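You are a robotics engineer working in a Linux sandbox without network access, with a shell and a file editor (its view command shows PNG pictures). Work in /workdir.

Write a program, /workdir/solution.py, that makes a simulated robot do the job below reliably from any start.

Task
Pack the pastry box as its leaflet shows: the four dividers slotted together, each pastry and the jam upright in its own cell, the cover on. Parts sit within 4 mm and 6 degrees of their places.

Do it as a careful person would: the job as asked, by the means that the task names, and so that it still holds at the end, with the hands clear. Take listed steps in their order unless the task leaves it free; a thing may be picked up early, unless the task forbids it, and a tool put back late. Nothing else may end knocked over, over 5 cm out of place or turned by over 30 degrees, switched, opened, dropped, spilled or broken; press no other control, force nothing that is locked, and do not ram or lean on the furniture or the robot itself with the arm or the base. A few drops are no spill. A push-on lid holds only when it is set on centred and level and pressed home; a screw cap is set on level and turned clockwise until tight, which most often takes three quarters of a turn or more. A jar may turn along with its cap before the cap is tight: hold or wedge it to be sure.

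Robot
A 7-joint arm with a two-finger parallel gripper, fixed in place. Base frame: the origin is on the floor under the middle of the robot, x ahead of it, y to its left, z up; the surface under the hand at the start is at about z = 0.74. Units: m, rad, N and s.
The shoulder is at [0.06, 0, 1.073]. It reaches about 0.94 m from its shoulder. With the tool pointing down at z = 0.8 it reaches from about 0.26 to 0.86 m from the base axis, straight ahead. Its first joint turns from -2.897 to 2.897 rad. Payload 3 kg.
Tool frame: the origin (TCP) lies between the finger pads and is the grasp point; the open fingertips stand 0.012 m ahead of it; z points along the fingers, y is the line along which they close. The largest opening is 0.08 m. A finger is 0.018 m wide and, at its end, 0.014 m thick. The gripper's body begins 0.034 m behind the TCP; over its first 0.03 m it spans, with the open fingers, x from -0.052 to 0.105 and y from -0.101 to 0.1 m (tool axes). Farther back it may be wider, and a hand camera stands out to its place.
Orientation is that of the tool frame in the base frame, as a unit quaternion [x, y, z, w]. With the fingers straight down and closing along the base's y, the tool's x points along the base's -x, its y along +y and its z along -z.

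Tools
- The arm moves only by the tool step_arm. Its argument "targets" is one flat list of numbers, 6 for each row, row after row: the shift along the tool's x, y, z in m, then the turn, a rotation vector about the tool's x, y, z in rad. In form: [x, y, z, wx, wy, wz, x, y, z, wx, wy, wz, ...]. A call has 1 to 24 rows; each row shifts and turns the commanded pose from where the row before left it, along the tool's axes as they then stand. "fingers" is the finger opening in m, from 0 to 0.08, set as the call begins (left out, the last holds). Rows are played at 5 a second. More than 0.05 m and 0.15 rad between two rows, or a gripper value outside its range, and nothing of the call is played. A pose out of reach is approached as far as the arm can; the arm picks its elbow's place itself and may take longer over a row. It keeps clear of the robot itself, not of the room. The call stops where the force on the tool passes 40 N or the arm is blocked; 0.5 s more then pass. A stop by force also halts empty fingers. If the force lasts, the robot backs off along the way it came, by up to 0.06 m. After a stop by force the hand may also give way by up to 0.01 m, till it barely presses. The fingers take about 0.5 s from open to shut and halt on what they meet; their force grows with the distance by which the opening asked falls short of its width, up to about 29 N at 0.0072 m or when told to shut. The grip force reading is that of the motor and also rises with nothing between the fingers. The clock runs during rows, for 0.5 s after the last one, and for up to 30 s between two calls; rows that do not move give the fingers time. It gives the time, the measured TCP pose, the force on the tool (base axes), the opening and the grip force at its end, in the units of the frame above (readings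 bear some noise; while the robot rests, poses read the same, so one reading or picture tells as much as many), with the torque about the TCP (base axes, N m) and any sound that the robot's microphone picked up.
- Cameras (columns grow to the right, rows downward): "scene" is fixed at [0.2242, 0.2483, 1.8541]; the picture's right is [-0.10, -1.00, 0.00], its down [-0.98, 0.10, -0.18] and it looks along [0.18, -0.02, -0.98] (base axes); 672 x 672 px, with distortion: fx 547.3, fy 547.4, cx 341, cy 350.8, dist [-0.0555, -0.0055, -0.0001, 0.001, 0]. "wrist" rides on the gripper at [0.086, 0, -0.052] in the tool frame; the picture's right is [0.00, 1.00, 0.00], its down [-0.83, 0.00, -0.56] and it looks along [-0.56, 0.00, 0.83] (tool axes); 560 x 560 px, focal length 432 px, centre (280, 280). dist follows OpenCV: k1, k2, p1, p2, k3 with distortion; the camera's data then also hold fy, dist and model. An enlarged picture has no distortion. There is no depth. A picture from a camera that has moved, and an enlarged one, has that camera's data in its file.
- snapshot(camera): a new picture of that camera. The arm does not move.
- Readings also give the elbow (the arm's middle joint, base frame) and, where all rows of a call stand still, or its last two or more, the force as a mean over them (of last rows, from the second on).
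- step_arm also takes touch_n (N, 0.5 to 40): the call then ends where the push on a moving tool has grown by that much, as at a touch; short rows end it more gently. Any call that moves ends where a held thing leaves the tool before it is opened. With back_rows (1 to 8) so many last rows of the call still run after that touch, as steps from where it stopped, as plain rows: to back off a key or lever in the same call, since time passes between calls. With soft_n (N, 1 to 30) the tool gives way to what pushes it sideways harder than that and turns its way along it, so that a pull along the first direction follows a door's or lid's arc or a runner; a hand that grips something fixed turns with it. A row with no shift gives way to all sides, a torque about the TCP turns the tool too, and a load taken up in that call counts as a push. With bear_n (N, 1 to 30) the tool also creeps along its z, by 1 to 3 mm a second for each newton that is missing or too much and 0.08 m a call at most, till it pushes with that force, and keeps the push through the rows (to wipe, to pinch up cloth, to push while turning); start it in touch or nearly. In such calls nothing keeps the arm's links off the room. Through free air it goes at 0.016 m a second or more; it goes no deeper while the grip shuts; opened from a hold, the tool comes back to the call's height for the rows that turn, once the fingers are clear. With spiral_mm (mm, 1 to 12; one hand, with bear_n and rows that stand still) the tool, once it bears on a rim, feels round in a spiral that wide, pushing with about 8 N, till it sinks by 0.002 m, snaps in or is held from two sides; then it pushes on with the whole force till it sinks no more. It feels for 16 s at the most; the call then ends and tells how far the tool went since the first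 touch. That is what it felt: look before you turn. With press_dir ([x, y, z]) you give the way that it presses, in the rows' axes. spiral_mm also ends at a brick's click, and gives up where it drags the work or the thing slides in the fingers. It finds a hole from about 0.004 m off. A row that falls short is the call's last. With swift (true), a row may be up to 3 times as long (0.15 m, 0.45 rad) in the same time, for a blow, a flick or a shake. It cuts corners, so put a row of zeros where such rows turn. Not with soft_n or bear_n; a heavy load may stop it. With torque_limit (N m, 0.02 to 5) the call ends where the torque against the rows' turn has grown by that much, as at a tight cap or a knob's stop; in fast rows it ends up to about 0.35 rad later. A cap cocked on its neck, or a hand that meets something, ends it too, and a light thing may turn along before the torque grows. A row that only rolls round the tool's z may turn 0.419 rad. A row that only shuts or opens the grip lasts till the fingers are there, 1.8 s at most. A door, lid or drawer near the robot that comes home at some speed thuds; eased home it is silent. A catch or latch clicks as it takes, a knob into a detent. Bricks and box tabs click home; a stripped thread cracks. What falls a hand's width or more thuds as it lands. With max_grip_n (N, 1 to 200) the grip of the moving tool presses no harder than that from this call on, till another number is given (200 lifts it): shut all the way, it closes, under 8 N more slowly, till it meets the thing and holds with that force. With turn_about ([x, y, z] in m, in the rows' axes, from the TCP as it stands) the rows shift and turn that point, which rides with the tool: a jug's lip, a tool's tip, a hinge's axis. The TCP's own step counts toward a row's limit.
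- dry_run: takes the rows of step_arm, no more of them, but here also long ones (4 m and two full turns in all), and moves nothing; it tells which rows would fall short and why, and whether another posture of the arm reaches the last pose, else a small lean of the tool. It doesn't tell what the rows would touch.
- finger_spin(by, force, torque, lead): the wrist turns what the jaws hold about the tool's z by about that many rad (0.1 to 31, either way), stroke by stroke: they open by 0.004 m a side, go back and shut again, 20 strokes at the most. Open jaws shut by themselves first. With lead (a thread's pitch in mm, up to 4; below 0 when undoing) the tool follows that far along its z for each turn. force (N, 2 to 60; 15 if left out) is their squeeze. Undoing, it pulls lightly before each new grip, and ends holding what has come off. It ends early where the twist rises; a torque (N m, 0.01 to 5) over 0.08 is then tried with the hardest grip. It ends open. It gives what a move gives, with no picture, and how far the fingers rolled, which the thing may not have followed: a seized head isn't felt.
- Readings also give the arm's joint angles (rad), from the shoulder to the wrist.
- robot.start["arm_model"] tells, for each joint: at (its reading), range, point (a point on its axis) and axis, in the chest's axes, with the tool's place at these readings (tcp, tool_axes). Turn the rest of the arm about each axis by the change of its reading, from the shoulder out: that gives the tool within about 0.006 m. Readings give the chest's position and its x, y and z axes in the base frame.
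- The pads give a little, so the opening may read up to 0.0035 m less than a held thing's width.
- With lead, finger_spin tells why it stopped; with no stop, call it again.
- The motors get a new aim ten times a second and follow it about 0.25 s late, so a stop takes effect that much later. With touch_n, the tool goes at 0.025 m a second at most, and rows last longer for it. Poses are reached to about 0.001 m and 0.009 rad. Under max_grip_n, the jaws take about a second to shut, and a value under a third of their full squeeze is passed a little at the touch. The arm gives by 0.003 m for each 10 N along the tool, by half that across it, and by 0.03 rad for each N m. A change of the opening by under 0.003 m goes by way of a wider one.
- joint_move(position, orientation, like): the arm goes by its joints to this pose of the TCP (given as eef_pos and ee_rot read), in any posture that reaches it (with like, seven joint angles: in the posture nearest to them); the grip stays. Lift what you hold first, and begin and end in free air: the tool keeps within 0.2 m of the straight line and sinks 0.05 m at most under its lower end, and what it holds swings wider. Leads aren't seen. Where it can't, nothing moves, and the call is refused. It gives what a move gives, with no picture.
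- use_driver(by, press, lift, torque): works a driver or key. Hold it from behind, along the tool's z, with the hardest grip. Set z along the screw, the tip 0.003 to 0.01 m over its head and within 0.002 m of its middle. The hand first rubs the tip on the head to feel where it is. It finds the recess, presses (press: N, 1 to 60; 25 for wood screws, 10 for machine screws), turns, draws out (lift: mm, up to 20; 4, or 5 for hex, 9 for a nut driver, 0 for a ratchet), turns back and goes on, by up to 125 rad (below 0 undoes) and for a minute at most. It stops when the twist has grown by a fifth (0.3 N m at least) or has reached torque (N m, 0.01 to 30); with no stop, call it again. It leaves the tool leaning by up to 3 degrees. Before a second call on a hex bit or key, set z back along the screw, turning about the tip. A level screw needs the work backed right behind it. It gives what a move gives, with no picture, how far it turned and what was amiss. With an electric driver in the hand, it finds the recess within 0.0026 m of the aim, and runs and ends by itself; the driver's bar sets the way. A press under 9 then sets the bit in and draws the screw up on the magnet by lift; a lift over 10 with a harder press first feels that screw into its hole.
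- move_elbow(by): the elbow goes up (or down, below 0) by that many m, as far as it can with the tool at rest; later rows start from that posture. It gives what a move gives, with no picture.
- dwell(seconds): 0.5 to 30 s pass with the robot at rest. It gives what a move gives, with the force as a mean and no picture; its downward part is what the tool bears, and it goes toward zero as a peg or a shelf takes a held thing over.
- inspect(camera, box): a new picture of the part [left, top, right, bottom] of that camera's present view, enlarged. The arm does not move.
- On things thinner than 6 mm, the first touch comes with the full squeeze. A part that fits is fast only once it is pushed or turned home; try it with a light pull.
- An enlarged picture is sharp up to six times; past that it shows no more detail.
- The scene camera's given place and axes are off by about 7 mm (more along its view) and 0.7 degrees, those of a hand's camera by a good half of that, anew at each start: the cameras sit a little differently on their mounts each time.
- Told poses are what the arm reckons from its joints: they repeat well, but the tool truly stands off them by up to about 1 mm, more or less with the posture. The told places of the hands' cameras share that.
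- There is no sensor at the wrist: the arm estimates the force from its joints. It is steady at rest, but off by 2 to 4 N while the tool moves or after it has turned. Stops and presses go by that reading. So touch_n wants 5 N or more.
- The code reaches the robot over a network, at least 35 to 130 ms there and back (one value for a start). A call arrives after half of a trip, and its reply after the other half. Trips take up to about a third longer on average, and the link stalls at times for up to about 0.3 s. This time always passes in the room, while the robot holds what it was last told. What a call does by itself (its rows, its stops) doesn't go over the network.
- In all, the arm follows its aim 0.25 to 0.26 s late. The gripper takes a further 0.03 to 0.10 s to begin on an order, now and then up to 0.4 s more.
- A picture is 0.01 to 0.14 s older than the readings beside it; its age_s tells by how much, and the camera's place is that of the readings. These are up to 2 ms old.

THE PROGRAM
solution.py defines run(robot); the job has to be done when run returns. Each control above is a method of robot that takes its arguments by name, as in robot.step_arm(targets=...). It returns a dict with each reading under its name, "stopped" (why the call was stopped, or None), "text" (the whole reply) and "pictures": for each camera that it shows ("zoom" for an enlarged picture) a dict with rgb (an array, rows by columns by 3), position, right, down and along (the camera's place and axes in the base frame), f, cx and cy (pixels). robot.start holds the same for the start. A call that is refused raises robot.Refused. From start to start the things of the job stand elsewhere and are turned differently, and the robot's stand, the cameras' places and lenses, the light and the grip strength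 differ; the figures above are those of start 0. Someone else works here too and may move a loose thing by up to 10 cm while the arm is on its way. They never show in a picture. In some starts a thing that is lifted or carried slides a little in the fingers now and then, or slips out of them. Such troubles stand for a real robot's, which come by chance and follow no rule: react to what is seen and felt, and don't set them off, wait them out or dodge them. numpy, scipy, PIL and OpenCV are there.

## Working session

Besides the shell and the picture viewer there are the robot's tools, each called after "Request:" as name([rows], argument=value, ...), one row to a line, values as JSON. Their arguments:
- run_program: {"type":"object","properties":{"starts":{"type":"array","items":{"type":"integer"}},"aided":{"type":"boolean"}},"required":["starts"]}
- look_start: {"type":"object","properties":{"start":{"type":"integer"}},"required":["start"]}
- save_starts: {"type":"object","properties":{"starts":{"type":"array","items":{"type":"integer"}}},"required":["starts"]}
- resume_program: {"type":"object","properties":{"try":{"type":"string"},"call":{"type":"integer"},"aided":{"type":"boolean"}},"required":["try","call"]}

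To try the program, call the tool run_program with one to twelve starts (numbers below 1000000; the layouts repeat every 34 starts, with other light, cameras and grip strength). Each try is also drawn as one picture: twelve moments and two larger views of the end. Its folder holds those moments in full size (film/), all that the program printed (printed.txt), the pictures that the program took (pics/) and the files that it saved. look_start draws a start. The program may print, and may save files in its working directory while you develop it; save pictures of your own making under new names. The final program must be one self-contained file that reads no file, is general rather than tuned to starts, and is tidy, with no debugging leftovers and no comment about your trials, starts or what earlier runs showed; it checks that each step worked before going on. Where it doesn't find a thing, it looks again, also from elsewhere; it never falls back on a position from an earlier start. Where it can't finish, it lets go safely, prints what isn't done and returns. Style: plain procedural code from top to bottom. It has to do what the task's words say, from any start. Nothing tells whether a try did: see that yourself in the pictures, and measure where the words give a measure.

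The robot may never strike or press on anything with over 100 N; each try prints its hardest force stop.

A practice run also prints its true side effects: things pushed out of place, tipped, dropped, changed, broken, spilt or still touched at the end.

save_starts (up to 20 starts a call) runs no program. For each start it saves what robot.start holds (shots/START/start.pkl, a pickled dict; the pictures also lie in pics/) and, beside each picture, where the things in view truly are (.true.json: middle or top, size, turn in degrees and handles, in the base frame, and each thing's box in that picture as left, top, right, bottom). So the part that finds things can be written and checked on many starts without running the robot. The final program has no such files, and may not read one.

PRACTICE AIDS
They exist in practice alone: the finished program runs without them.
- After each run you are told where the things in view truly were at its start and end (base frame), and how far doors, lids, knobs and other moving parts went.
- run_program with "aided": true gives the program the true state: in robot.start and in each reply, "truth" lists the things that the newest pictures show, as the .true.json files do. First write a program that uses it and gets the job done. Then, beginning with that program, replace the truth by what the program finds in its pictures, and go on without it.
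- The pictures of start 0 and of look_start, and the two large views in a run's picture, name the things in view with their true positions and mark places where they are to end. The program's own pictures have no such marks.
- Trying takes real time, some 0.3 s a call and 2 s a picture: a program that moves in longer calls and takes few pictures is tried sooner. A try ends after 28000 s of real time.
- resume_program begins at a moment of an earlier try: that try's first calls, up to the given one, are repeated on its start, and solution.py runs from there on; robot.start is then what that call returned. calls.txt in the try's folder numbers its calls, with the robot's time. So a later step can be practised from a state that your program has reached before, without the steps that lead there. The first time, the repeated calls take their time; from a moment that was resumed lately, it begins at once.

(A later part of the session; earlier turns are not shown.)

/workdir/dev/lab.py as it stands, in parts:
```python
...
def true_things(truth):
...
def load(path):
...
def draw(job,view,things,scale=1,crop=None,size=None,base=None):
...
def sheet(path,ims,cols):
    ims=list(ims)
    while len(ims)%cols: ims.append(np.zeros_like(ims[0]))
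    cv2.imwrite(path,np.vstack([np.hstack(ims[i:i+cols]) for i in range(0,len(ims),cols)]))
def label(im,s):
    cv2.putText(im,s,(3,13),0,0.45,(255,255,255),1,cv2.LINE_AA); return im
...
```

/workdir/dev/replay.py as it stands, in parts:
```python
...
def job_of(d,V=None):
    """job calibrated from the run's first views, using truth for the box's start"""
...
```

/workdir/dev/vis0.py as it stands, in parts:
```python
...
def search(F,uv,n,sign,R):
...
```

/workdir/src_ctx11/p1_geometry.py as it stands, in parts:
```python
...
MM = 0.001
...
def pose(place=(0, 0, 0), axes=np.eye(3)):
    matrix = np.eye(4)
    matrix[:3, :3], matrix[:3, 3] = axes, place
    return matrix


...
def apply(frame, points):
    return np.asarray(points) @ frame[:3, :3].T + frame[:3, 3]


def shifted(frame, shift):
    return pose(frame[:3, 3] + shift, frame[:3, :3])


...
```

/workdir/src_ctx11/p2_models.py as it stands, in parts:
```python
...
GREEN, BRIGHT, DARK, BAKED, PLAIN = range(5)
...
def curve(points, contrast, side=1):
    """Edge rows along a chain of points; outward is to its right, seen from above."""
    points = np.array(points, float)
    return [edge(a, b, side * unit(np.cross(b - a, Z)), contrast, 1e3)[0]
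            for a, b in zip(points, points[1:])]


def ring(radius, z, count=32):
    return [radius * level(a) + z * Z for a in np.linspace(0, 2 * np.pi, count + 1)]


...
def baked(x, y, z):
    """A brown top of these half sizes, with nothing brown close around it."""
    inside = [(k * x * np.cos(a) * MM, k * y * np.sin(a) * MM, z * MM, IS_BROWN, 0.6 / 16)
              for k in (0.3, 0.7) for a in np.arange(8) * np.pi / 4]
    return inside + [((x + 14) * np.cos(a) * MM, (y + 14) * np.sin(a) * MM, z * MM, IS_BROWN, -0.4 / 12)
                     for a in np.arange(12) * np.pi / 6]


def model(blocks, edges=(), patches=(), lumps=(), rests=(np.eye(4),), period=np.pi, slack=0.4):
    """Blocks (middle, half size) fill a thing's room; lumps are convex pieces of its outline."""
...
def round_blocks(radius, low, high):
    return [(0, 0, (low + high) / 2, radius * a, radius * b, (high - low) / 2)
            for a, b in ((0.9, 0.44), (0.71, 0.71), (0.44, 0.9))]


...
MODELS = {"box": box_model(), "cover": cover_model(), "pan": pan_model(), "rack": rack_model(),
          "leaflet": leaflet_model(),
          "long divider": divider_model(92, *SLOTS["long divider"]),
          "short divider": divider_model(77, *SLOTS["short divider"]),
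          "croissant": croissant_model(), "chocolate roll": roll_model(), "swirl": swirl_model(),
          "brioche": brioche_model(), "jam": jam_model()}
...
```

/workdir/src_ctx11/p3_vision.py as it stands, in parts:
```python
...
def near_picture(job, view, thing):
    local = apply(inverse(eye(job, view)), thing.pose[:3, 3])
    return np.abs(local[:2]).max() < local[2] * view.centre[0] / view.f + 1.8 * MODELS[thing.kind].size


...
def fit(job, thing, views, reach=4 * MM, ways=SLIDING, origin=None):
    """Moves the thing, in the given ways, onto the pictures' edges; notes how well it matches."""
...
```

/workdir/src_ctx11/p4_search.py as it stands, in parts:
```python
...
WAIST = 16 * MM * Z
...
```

View /workdir/runs/024_start27/film.png

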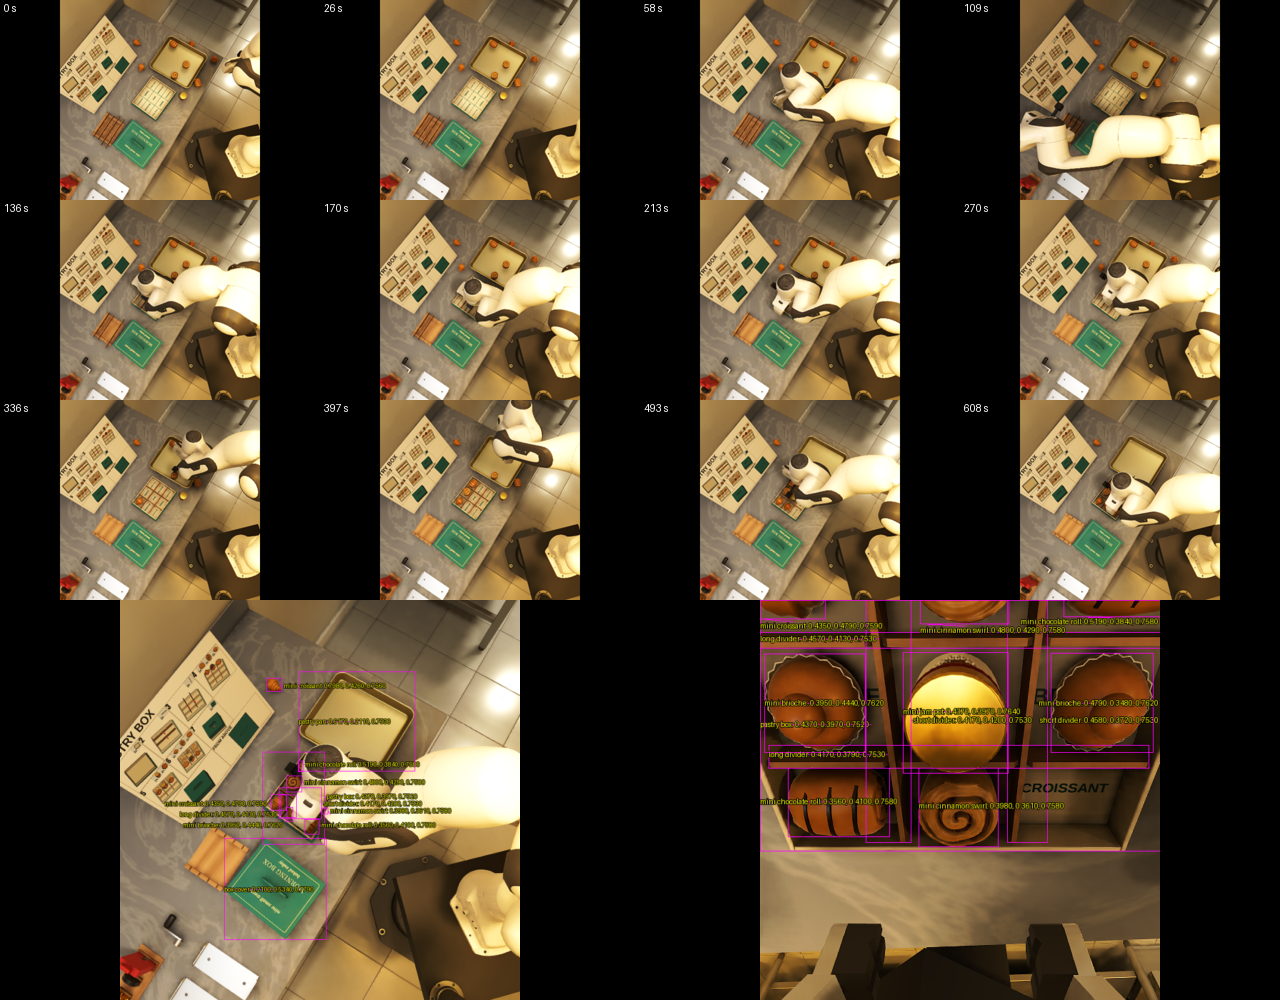

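```bash
cd /workdir && awk '$1>=470' runs/024_start21/debug.txt | cut -c1-200 | head -50; echo; awk '$1>=340 && $1<=356' runs/024_start16/debug.txt | cut -c1-200 | head -20;  awk '$1>=415 && $1<=440' runs/024_start29/debug.txt | cut -c1-200 | head -20; awk '$1>=30 && $1<=62' runs/024_start29/debug.txt | cut -c1-200 | head -30
```

```text
470  918   found choco@[519 291 762] m0.59 s1.00 err[2 1 1] -6deg TUMBLED99
470  918 = find_missing [] (66s)
470  918 fill 10 chocolate roll ---------- real 953s
470  918   = side_step True (17s)
474  953   = side_step True (17s)
474  953   pick_up choco@[520 291 762] m0.59 s1.00 err[2 0 1] -6deg u3 tip7 across174 lean42 spin-1.3 r0.55 cost4.9 gap64 TUMBLED99 PARK[0.657 0.164] t39
476  974     refit approach None choco@[520 291 762] m0.49 s0.80 err[2 0 1] -6deg moved 0.0 0.0
476  974     refit approach True choco@[520 290 762] m0.58 s0.80 err[3 -0 1] -5deg moved 0.9 1.0
476  974     refit approach True choco@[520 289 762] m0.58 s0.80 err[3 -0 1] -4deg moved 0.2 0.4
476  974     refit approach True pan@[662 132 740] m0.84 s0.37 err[0 1 -0] 0deg moved 0.0 0.0
480  986     TRUE mini chocolate roll now [0.536, 0.292, 0.758] 80.0 0 nearest old 6 mm
482  990   = pick_up False gap 63.5 (18s)
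482  990 fill 10 chocolate roll ---------- real 1020s
482  990   = side_step True (12s)
486 1014   = side_step True (13s)
486 1014   pick_up choco@[520 291 762] m0.58 s0.80 err[-2 -5 1] -6deg u-0 tip8 across3 lean28 spin2.4 r0.55 cost4.8 gap64 TUMBLED99 PARK[0.657 0.180] t25
488 1031     refit approach None choco@[520 291 762] m0.32 s0.46 err[-2 -5 1] -6deg moved 0.0 0.0
488 1031     refit approach False choco@[520 291 762] m0.34 s0.81 err[-2 -5 1] -6deg moved 0.0 0.0
488 1031     lose choco@[520 291 762] m0.34 s0.81 err[-2 -5 1] -6deg
488 1031   = pick_up False gap 79.6 (7s)
488 1031 find_missing chocolate roll lost ['chocolate roll']
496 1048   refit check_contents True brioc@[479 302 743] m0.85 s0.99 err[1 1 1] moved 0.1 0.0
496 1048   refit check_contents True jam@[493 365 743] m0.80 s1.00 err[1 1 0] moved 0.2 0.0
496 1048   refit check_contents True crois@[427 315 743] m0.80 s0.93 err[0 1 0] 1deg moved 0.5 0.1
496 1048   refit check_contents True brioc@[508 426 743] m0.85 s0.99 err[1 1 1] moved 0.2 0.0
496 1048   refit check_contents True choco@[456 438 743] m0.78 s1.00 err[1 1 1] -0deg moved 0.3 0.2
496 1048   refit check_contents True swirl@[547 352 743] m0.78 s1.00 err[2 1 0] moved 1.1 0.0
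496 1048   refit check_contents True crois@[559 412 743] m0.79 s0.97 err[0 1 0] 0deg moved 0.4 0.1
496 1048   refit check_contents True swirl@[443 377 743] m0.75 s0.98 err[2 1 0] moved 0.2 0.0
508 1071   found choco@[536 294 743] m0.68 s1.00 err[0 2 1] -2deg 
508 1071 = find_missing [] (27s)
508 1071 fill 10 chocolate roll ---------- real 1089s
508 1071   = side_step False (4s)
508 1071 fill 10 chocolate roll ---------- real 1093s
508 1071   = side_step False 
508 1071 fill 10 chocolate roll ---------- real 1097s
508 1071   = side_step False 
516 1106   refit look_over_box True box@[493 364 740] m0.92 s0.61 err[0 1 1] 1deg moved 0.2 0.0
516 1106   refit check_contents True brioc@[478 303 743] m0.84 s1.00 err[0 2 1] moved 0.1 0.0
516 1106   refit check_contents True jam@[493 365 743] m0.86 s0.95 err[1 1 0] moved 0.1 0.0
516 1106   refit check_contents True crois@[427 315 743] m0.79 s0.97 err[-0 1 0] 2deg moved 0.5 0.9
516 1106   refit check_contents True brioc@[507 426 743] m0.87 s1.00 err[0 1 1] moved 0.4 0.0
516 1106   refit check_contents True choco@[456 438 743] m0.83 s1.00 err[1 1 1] -0deg moved 0.1 0.1
516 1106   refit check_contents True swirl@[545 351 743] m0.76 s1.00 err[0 0 0] moved 1.4 0.0
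516 1106   refit check_contents True crois@[560 412 743] m0.82 s0.97 err[1 1 0] 0deg moved 0.5 0.3
516 1106   refit check_contents True swirl@[443 377 743] m0.78 s1.00 err[2 1 0] moved 0.1 0.0
516 1106   refit check_contents True choco@[538 293 743] m0.78 s0.98 err[2 1 1] -0deg moved 1.7 2.1
516 1106 = look_over_box 0.30 0.21 0.21 0.23 0.19 0.35 0.26 0.09 0.29 0.24 1.99 0.17 0.18 (15s)
516 1106 fill 13 cover ---------- real 1116s
521 1115   pick_up cover@[228 453 740] m0.93 s1.00 err[-0 2 0] 0deg u0 tip55 across90 lean0 spin1.1 r0.48 cost0.0 gap21 

345  625   refit check_contents True jam@[505 400 743] m0.82 s0.84 err[1 -0 0] moved 0.5 0.0
345  625   refit check_contents True brioc@[462 449 743] m0.80 s0.78 err[-0 2 1] moved 1.3 0.0
345  625   refit check_contents True swirl@[547 437 743] m0.71 s0.82 err[3 -0 0] moved 2.7 0.0
345  625   refit check_contents None crois@[501 484 743] m0.78 s0.25 err[1 0 0] 1deg moved 0.0 0.0
345  625   refit check_contents True brioc@[547 355 743] m0.87 s1.00 err[1 -0 1] moved 0.2 0.0
345  625   refit check_contents True choco@[586 391 743] m0.85 s1.00 err[0 0 1] -1deg moved 0.3 0.2
355  644   found choco@[581 217 741] m0.83 s1.00 err[1 0 -0] -1deg 
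355  644 = find_missing [] (29s)
355  644 fill 5 swirl ---------- real 734s
355  644   = side_step False 
355  644 fill 5 swirl ---------- real 738s
355  644   = side_step False 
355  644 fill 5 swirl ---------- real 743s
355  644   = side_step False 
355  644 fill 5 swirl ---------- real 747s
355  644   = side_step False 
355  644 fill 10 chocolate roll ---------- real 752s
419  780   refit look_over_box True box@[359 370 740] m0.76 s0.63 err[-1 0 0] -0deg moved 0.2 0.1
419  780   refit check_contents True jam@[360 370 743] m0.80 s0.95 err[-1 -0 -0] moved 0.4 0.0
419  780   refit check_contents True swirl@[413 364 743] m0.64 s1.00 err[0 -1 -0] moved 1.1 0.0
419  780   refit check_contents True brioc@[352 308 743] m0.88 s1.00 err[-1 -0 0] moved 0.6 0.0
419  780   refit check_contents True brioc@[366 433 743] m0.88 s1.00 err[-1 -0 0] moved 0.3 0.0
419  780   refit check_contents True swirl@[304 376 743] m0.68 s1.00 err[-3 -0 -0] moved 3.1 0.0
419  780   refit check_contents True choco@[405 301 743] m0.89 s1.00 err[0 0 0] -1deg moved 0.7 1.7
419  780   refit check_contents True crois@[298 313 743] m0.81 s0.97 err[-1 -1 -0] 0deg moved 1.0 0.2
419  780   refit check_contents True choco@[313 438 743] m0.81 s1.00 err[-1 -1 0] -1deg moved 1.1 2.1
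419  780   refit check_contents True crois@[419 427 743] m0.83 s0.99 err[-1 -0 -0] 0deg moved 0.9 0.2
419  780   lose swirl@[413 364 743] m0.64 s1.00 err[0 -1 -0]
419  780 = look_over_box 0.27 0.23 0.08 0.18 0.36 0.64 0.21 0.16 0.31 0.14 0.18 inf 0.06 (12s)
419  780 find_missing swirl lost ['swirl']
425  792   refit check_contents True jam@[360 370 743] m0.84 s0.98 err[-1 -0 -0] moved 0.1 0.0
425  792   refit check_contents True brioc@[352 308 743] m0.87 s1.00 err[-1 -0 0] moved 0.2 0.0
425  792   refit check_contents True brioc@[365 433 743] m0.89 s1.00 err[-2 -0 0] moved 0.1 0.0
425  792   refit check_contents True swirl@[304 376 743] m0.70 s1.00 err[-3 0 -0] moved 0.4 0.0
425  792   refit check_contents True choco@[405 301 743] m0.87 s1.00 err[-0 0 0] -1deg moved 0.4 0.4
425  792   refit check_contents True crois@[298 313 743] m0.79 s0.97 err[-1 -1 -0] 0deg moved 0.1 0.4
425  792   refit check_contents True choco@[312 439 743] m0.75 s1.00 err[-2 -0 0] -1deg moved 0.2 0.1
 38   72   = calibrate 10 of 13 table 0.7398 mount [-1.1 -1.4 2.5] box@[359 370 740] m0.88 s0.89 err[-1 0 0] -0deg (10s)
 38   72   found leafl@[609 446 740] m0.83 s0.78 err[-1 0 0] 0deg 
 38   72   found cover@[143 517 740] m0.81 s0.86 err[-0 -1 -0] 180deg 
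 38   72   found pan@[580 175 740] m0.93 s0.99  
 38   72   found rack@[289 643 740] m0.88 s1.00  
 38   72   found jam@[555 -39 740] m0.92 s1.00 err[-1 1 -0] 
 38   72   found swirl@[822 254 740] m0.91 s1.00 err[-1 1 -0] 
 38   72   found brioc@[601 189 741] m0.89 s1.00 err[-1 0 -0] 
 38   72   found brioc@[433 79 740] m0.86 s1.00 err[0 1 0] 
 38   72   found swirl@[505 7 740] m0.86 s1.00 err[-1 1 -0] 
 38   72   found choco@[685 179 741] m0.82 s1.00 err[-1 1 -0] -1deg 
 38   72   found crois@[576 286 741] m0.79 s0.99 err[-1 -0 0] -1deg 
 38   72   found choco@[518 203 741] m0.78 s1.00 err[-1 -1 -0] -2deg 
 38   72 = get_bearings missing ['long divider', 'short divider', 'croissant'] (173s)
 38   72 find_missing croissant lost []
 60  134   found crois@[513 108 741] m0.81 s0.98 err[-1 0 0] 2deg 
 60  134 = find_missing ['long divider', 'short divider'] (33s)
 60  134 find_missing long divider lost []
```

```bash
cd /workdir && cat > dev/t58.py <<'EOF'
import glob,re,collections,numpy as np
S=collections.defaultdict(list)
for f in sorted(glob.glob('/workdir/runs/02[124]*/debug.txt')):
    for l in open(f):
        m=re.search(r'refit (\w+) (\w+) (\w+).*m(\S+) s(\S+) err\[(\S+) (\S+) (\S+)\]',l)
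        if m and m.group(2)=='True' and m.group(1) in('check_contents','stands','approach'):
            e=np.hypot(float(m.group(6)),float(m.group(7)))
            if e<20: S[m.group(1),m.group(3)].append((e,float(m.group(4)),f.split('/')[3],l.split()[0]))
for k in sorted(S):
    e=np.array([x[0] for x in S[k]]); m=np.array([x[1] for x in S[k]])
    print(k,len(e),'rms %.1f'%np.sqrt(np.mean(e**2)),'>2.5: %d'%(e>2.5).sum(),'match min %.2f p5 %.2f med %.2f'%(m.min(),np.percentile(m,5),np.median(m)),[x[2][:3]+x[2][9:]+':'+x[3] for x in S[k] if x[0]>2.5][:6])
EOF
python dev/t58.py
```

```text
('approach', 'brioc') 105 rms 0.9 >2.5: 1 match min 0.69 p5 0.71 med 0.79 ['02123:285']
('approach', 'choco') 131 rms 1.0 >2.5: 2 match min 0.58 p5 0.78 med 0.83 ['02421:476', '02421:476']
('approach', 'cover') 176 rms 1.0 >2.5: 0 match min 0.53 p5 0.64 med 0.73 []
('approach', 'crois') 132 rms 1.0 >2.5: 0 match min 0.58 p5 0.73 med 0.79 []
('approach', 'jam') 68 rms 1.9 >2.5: 8 match min 0.51 p5 0.54 med 0.80 ['02210:482', '02210:482', '02210:494', '02210:494', '02210:496', '02210:496']
('approach', 'long') 136 rms 1.4 >2.5: 2 match min 0.58 p5 0.61 med 0.73 ['02222:45', '02222:45']
('approach', 'pan') 275 rms 1.2 >2.5: 5 match min 0.61 p5 0.69 med 0.77 ['02119:222', '02119:242', '02119:306', '02221:144', '02421:139']
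('approach', 'short') 142 rms 1.4 >2.5: 7 match min 0.60 p5 0.68 med 0.79 ['02110:135', '02110:135', '02115:87', '02115:87', '02224:101', '02224:125']
('approach', 'swirl') 115 rms 1.1 >2.5: 2 match min 0.68 p5 0.74 med 0.82 ['02116:319', '02431:299']
('check_contents', 'brioc') 96 rms 1.1 >2.5: 0 match min 0.75 p5 0.80 med 0.86 []
('check_contents', 'choco') 88 rms 1.3 >2.5: 1 match min 0.68 p5 0.76 med 0.86 ['02430:455']
('check_contents', 'crois') 92 rms 1.2 >2.5: 1 match min 0.71 p5 0.78 med 0.80 ['02123:343']
('check_contents', 'jam') 45 rms 1.0 >2.5: 0 match min 0.75 p5 0.77 med 0.82 []
('check_contents', 'swirl') 96 rms 1.7 >2.5: 9 match min 0.64 p5 0.66 med 0.72 ['0214:452', '02416:345', '02416:374', '02416:486', '02429:419', '02429:425']
('stands', 'box') 257 rms 0.9 >2.5: 0 match min 0.62 p5 0.75 med 0.92 []
('stands', 'brioc') 41 rms 1.1 >2.5: 0 match min 0.62 p5 0.67 med 0.77 []
('stands', 'choco') 39 rms 1.1 >2.5: 0 match min 0.72 p5 0.74 med 0.79 []
('stands', 'cover') 17 rms 1.0 >2.5: 0 match min 0.87 p5 0.88 med 0.91 []
('stands', 'crois') 44 rms 1.3 >2.5: 0 match min 0.56 p5 0.74 med 0.80 []
('stands', 'jam') 21 rms 1.3 >2.5: 1 match min 0.56 p5 0.61 med 0.82 ['02210:471']
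('stands', 'long') 40 rms 1.2 >2.5: 0 match min 0.52 p5 0.63 med 0.72 []
('stands', 'short') 42 rms 1.2 >2.5: 1 match min 0.67 p5 0.71 med 0.82 ['02216:149']
('stands', 'swirl') 41 rms 1.1 >2.5: 0 match min 0.69 p5 0.70 med 0.76 []
```

```bash
cd /workdir && cat > dev/t59.py <<'EOF'
exec(open('dev/lab.py').read())
ims=[]; D=[]
for d in ('024_start16','024_start29','024_start31','021_start4','024_start28','024_start33','024_start30','024_start10'):
    job,V,T=job_of(d); job.table=job.box.pose[2,3]
    L=[l for l in open('runs/%s/debug.txt'%d) if '= look_over_box' in l]
    n=int(L[-1].split()[0]); vs=[V[k] for k in sorted(V) if k<=n][-2:]
    TT=true_things(vs[-1].truth); job.things=[t for t in TT if t.kind!='cover']
    D.append((d,job,vs))
    for t in job.things:
        if t.kind=='swirl':
            for v in vs:
                im=draw(job,v,[t],crop=(apply(t.pose,WAIST),.036),size=200); ims.append(label(im,d[9:]))
for d,job,vs in D:
    for t in job.things: t.tag=id(t)
pickle.dump(D,open('/tmp/incell.pkl','wb'))
sheet('view/a.png',ims,8)
EOF
python dev/t59.py
```

```text
(no output)
```

View /workdir/view/a.png

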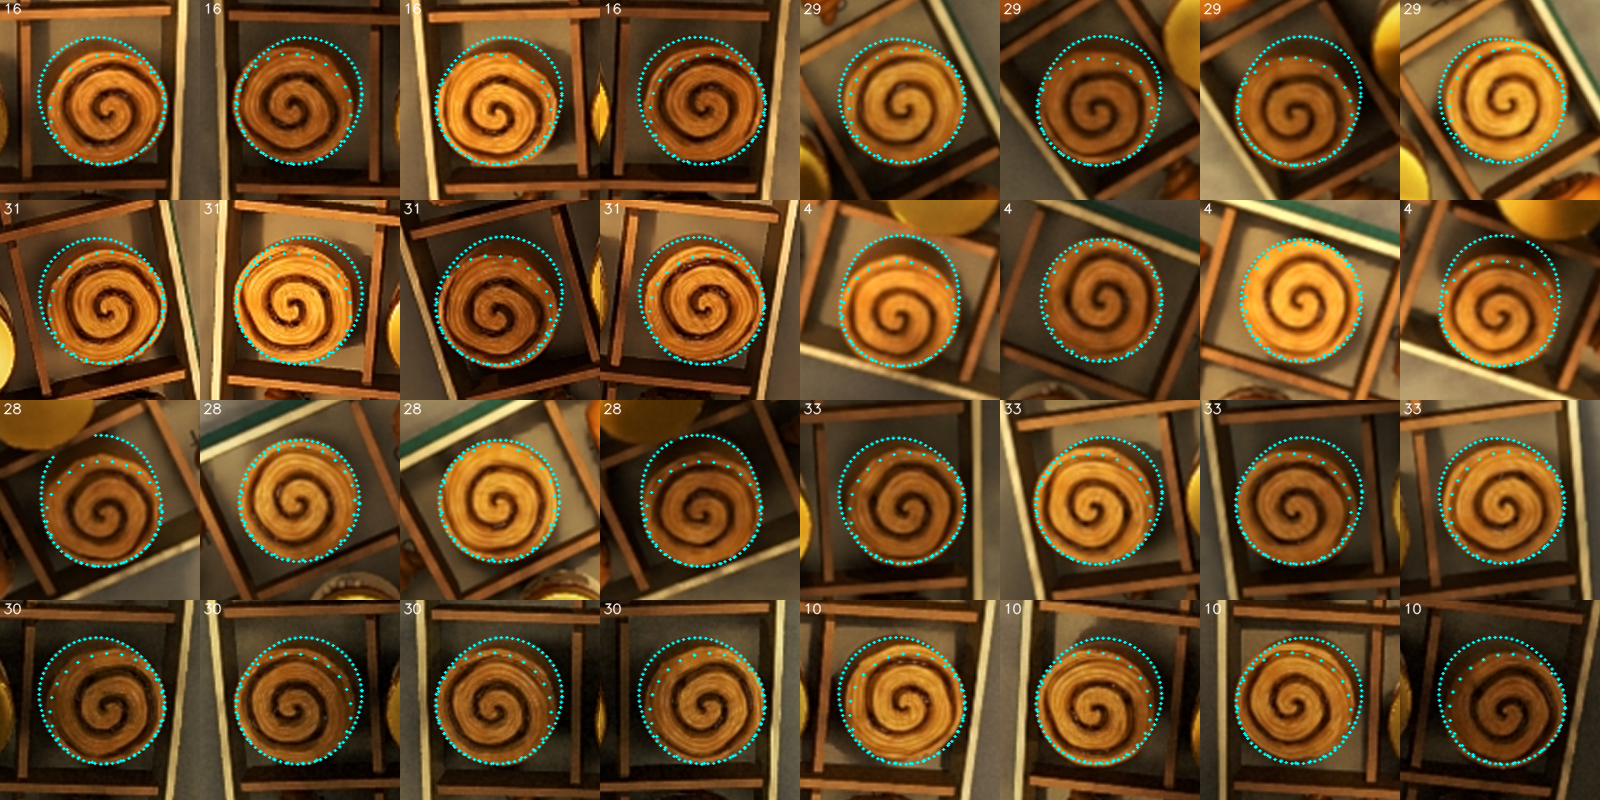

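```bash
cd /workdir && cat > dev/t60.py <<'EOF'
exec(open('dev/lab.py').read())
D=pickle.load(open('/tmp/incell.pkl','rb'))
def test(name):
    E=[];M=[]
    for d,job,vs in D:
        for t in job.things:
            if t.kind!='swirl': continue
            P=t.pose
            for views in (vs,vs[:1],vs[1:]):
                for off in ((0,0),(2,0),(0,-2)):
                    t.pose=shifted(P,np.r_[off,0]*MM); fit(job,t,views,6*MM); E.append(np.linalg.norm(t.pose[:2,3]-P[:2,3])/MM); M.append(t.match)
            t.pose=P
    E=np.array(E); print(name,'rms %.2f max %.1f >2.5: %d of %d'%(np.sqrt(np.mean(E**2)),E.max(),(E>2.5).sum(),len(E)),'match %.2f %.2f'%(np.min(M),np.median(M)),flush=True)
test('base')
for r,z,c,n in ((20.3,27.5,BRIGHT,24),(20.3,27.5,BRIGHT,48),(20.8,26,BRIGHT,48),(20,28.5,BRIGHT,48),(20.5,28.5,BRIGHT,48),(19.5,29.5,BRIGHT,48),(20.3,27.5,PLAIN,24),(0,0,0,0)):
    lumps = [([ring(r, z) for r, z in ((19, 0), (20.7, 5), (21, 15), (20.3, 26.5), (18, 29))], BAKED)]
    MODELS['swirl']=model(round_blocks(21, 0, 28), curve(ring(r,z,n), c) if n else (), baked(21, 21, 18), lumps, period=0, slack=0.9); test((r,z,c,n))
EOF
python dev/t60.py
```

```text
base rms 1.43 max 3.4 >2.5: 1 of 144 match 0.63 0.74
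(20.3, 27.5, 1, 24) rms 1.12 max 2.2 >2.5: 0 of 144 match 0.67 0.76
(20.3, 27.5, 1, 48) rms 0.94 max 1.5 >2.5: 0 of 144 match 0.68 0.78
(20.8, 26, 1, 48) rms 0.97 max 1.7 >2.5: 0 of 144 match 0.73 0.81
(20, 28.5, 1, 48) rms 0.99 max 1.7 >2.5: 0 of 144 match 0.63 0.75
(20.5, 28.5, 1, 48) rms 0.96 max 1.7 >2.5: 0 of 144 match 0.67 0.78
(19.5, 29.5, 1, 48) rms 1.20 max 2.4 >2.5: 0 of 144 match 0.57 0.69
(20.3, 27.5, 4, 24) rms 1.22 max 2.3 >2.5: 0 of 144 match 0.65 0.76
(0, 0, 0, 0) rms 1.41 max 3.2 >2.5: 4 of 144 match 0.66 0.77
```

```bash
cd /workdir && cat > dev/t61.py <<'EOF'
exec(open('dev/lab.py').read())
D=[]
for d in ('024_start16','024_start29','024_start31','024_start28','024_start33','024_start30','024_start10','022_start18','022_start24'):
    job,V,T=job_of(d); job.table=job.box.pose[2,3]; n=0
    for k in sorted(V):
        v=V[k]; TT=true_things(v.truth); job.things=TT
        for t in TT:
            if t.kind=='swirl' and t.pose[2,3]<.7422 and near_picture(job,v,t):
                P=t.pose; fit(job,t,[v],0); t.pose=P
                if t.seen>.7 and (n:=n+1)%4==0:
                    j=SimpleNamespace(**vars(job)); j.things=list(TT); del v.rgb; v.rgb=None; D.append((j,v,t))
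    del V
print(len(D))
def test(name):
    E=[];M=[]
    for job,v,t in D:
        P=t.pose
        for off in ((2,0),(0,-2)):
            t.pose=shifted(P,np.r_[off,0]*MM); fit(job,t,[v],6*MM); E.append(np.linalg.norm(t.pose[:2,3]-P[:2,3])/MM); M.append(t.match)
        t.pose=P
    E=np.array(E); print(name,'rms %.2f max %.1f >2.5: %d of %d'%(np.sqrt(np.mean(E**2)),E.max(),(E>2.5).sum(),len(E)),'match %.2f %.2f %.2f'%(np.min(M),np.percentile(M,5),np.median(M)),flush=True)
test('base')
for r,z,c,n in ((20.3,27.5,BRIGHT,48),(20.8,26,BRIGHT,48),(20.8,26,BRIGHT,36),(20.8,26,PLAIN,48),(20.8,26,BAKED,48)):
    lumps = [([ring(r, z) for r, z in ((19, 0), (20.7, 5), (21, 15), (20.3, 26.5), (18, 29))], BAKED)]
    MODELS['swirl']=model(round_blocks(21, 0, 28), curve(ring(r,z,n), c) if n else (), baked(21, 21, 18), lumps, period=0, slack=0.9); test((r,z,c,n))
EOF
python dev/t61.py
```

```text
44
base rms 1.33 max 2.9 >2.5: 2 of 88 match 0.67 0.75 0.82
(20.3, 27.5, 1, 48) rms 1.58 max 4.3 >2.5: 6 of 88 match 0.63 0.68 0.83
(20.8, 26, 1, 48) rms 1.24 max 2.5 >2.5: 1 of 88 match 0.62 0.68 0.84
(20.8, 26, 1, 36) rms 1.24 max 2.6 >2.5: 2 of 88 match 0.67 0.73 0.85
(20.8, 26, 4, 48) rms 1.26 max 2.5 >2.5: 2 of 88 match 0.75 0.77 0.87
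(20.8, 26, 3, 48) rms 1.42 max 2.9 >2.5: 8 of 88 match 0.65 0.75 0.83
```

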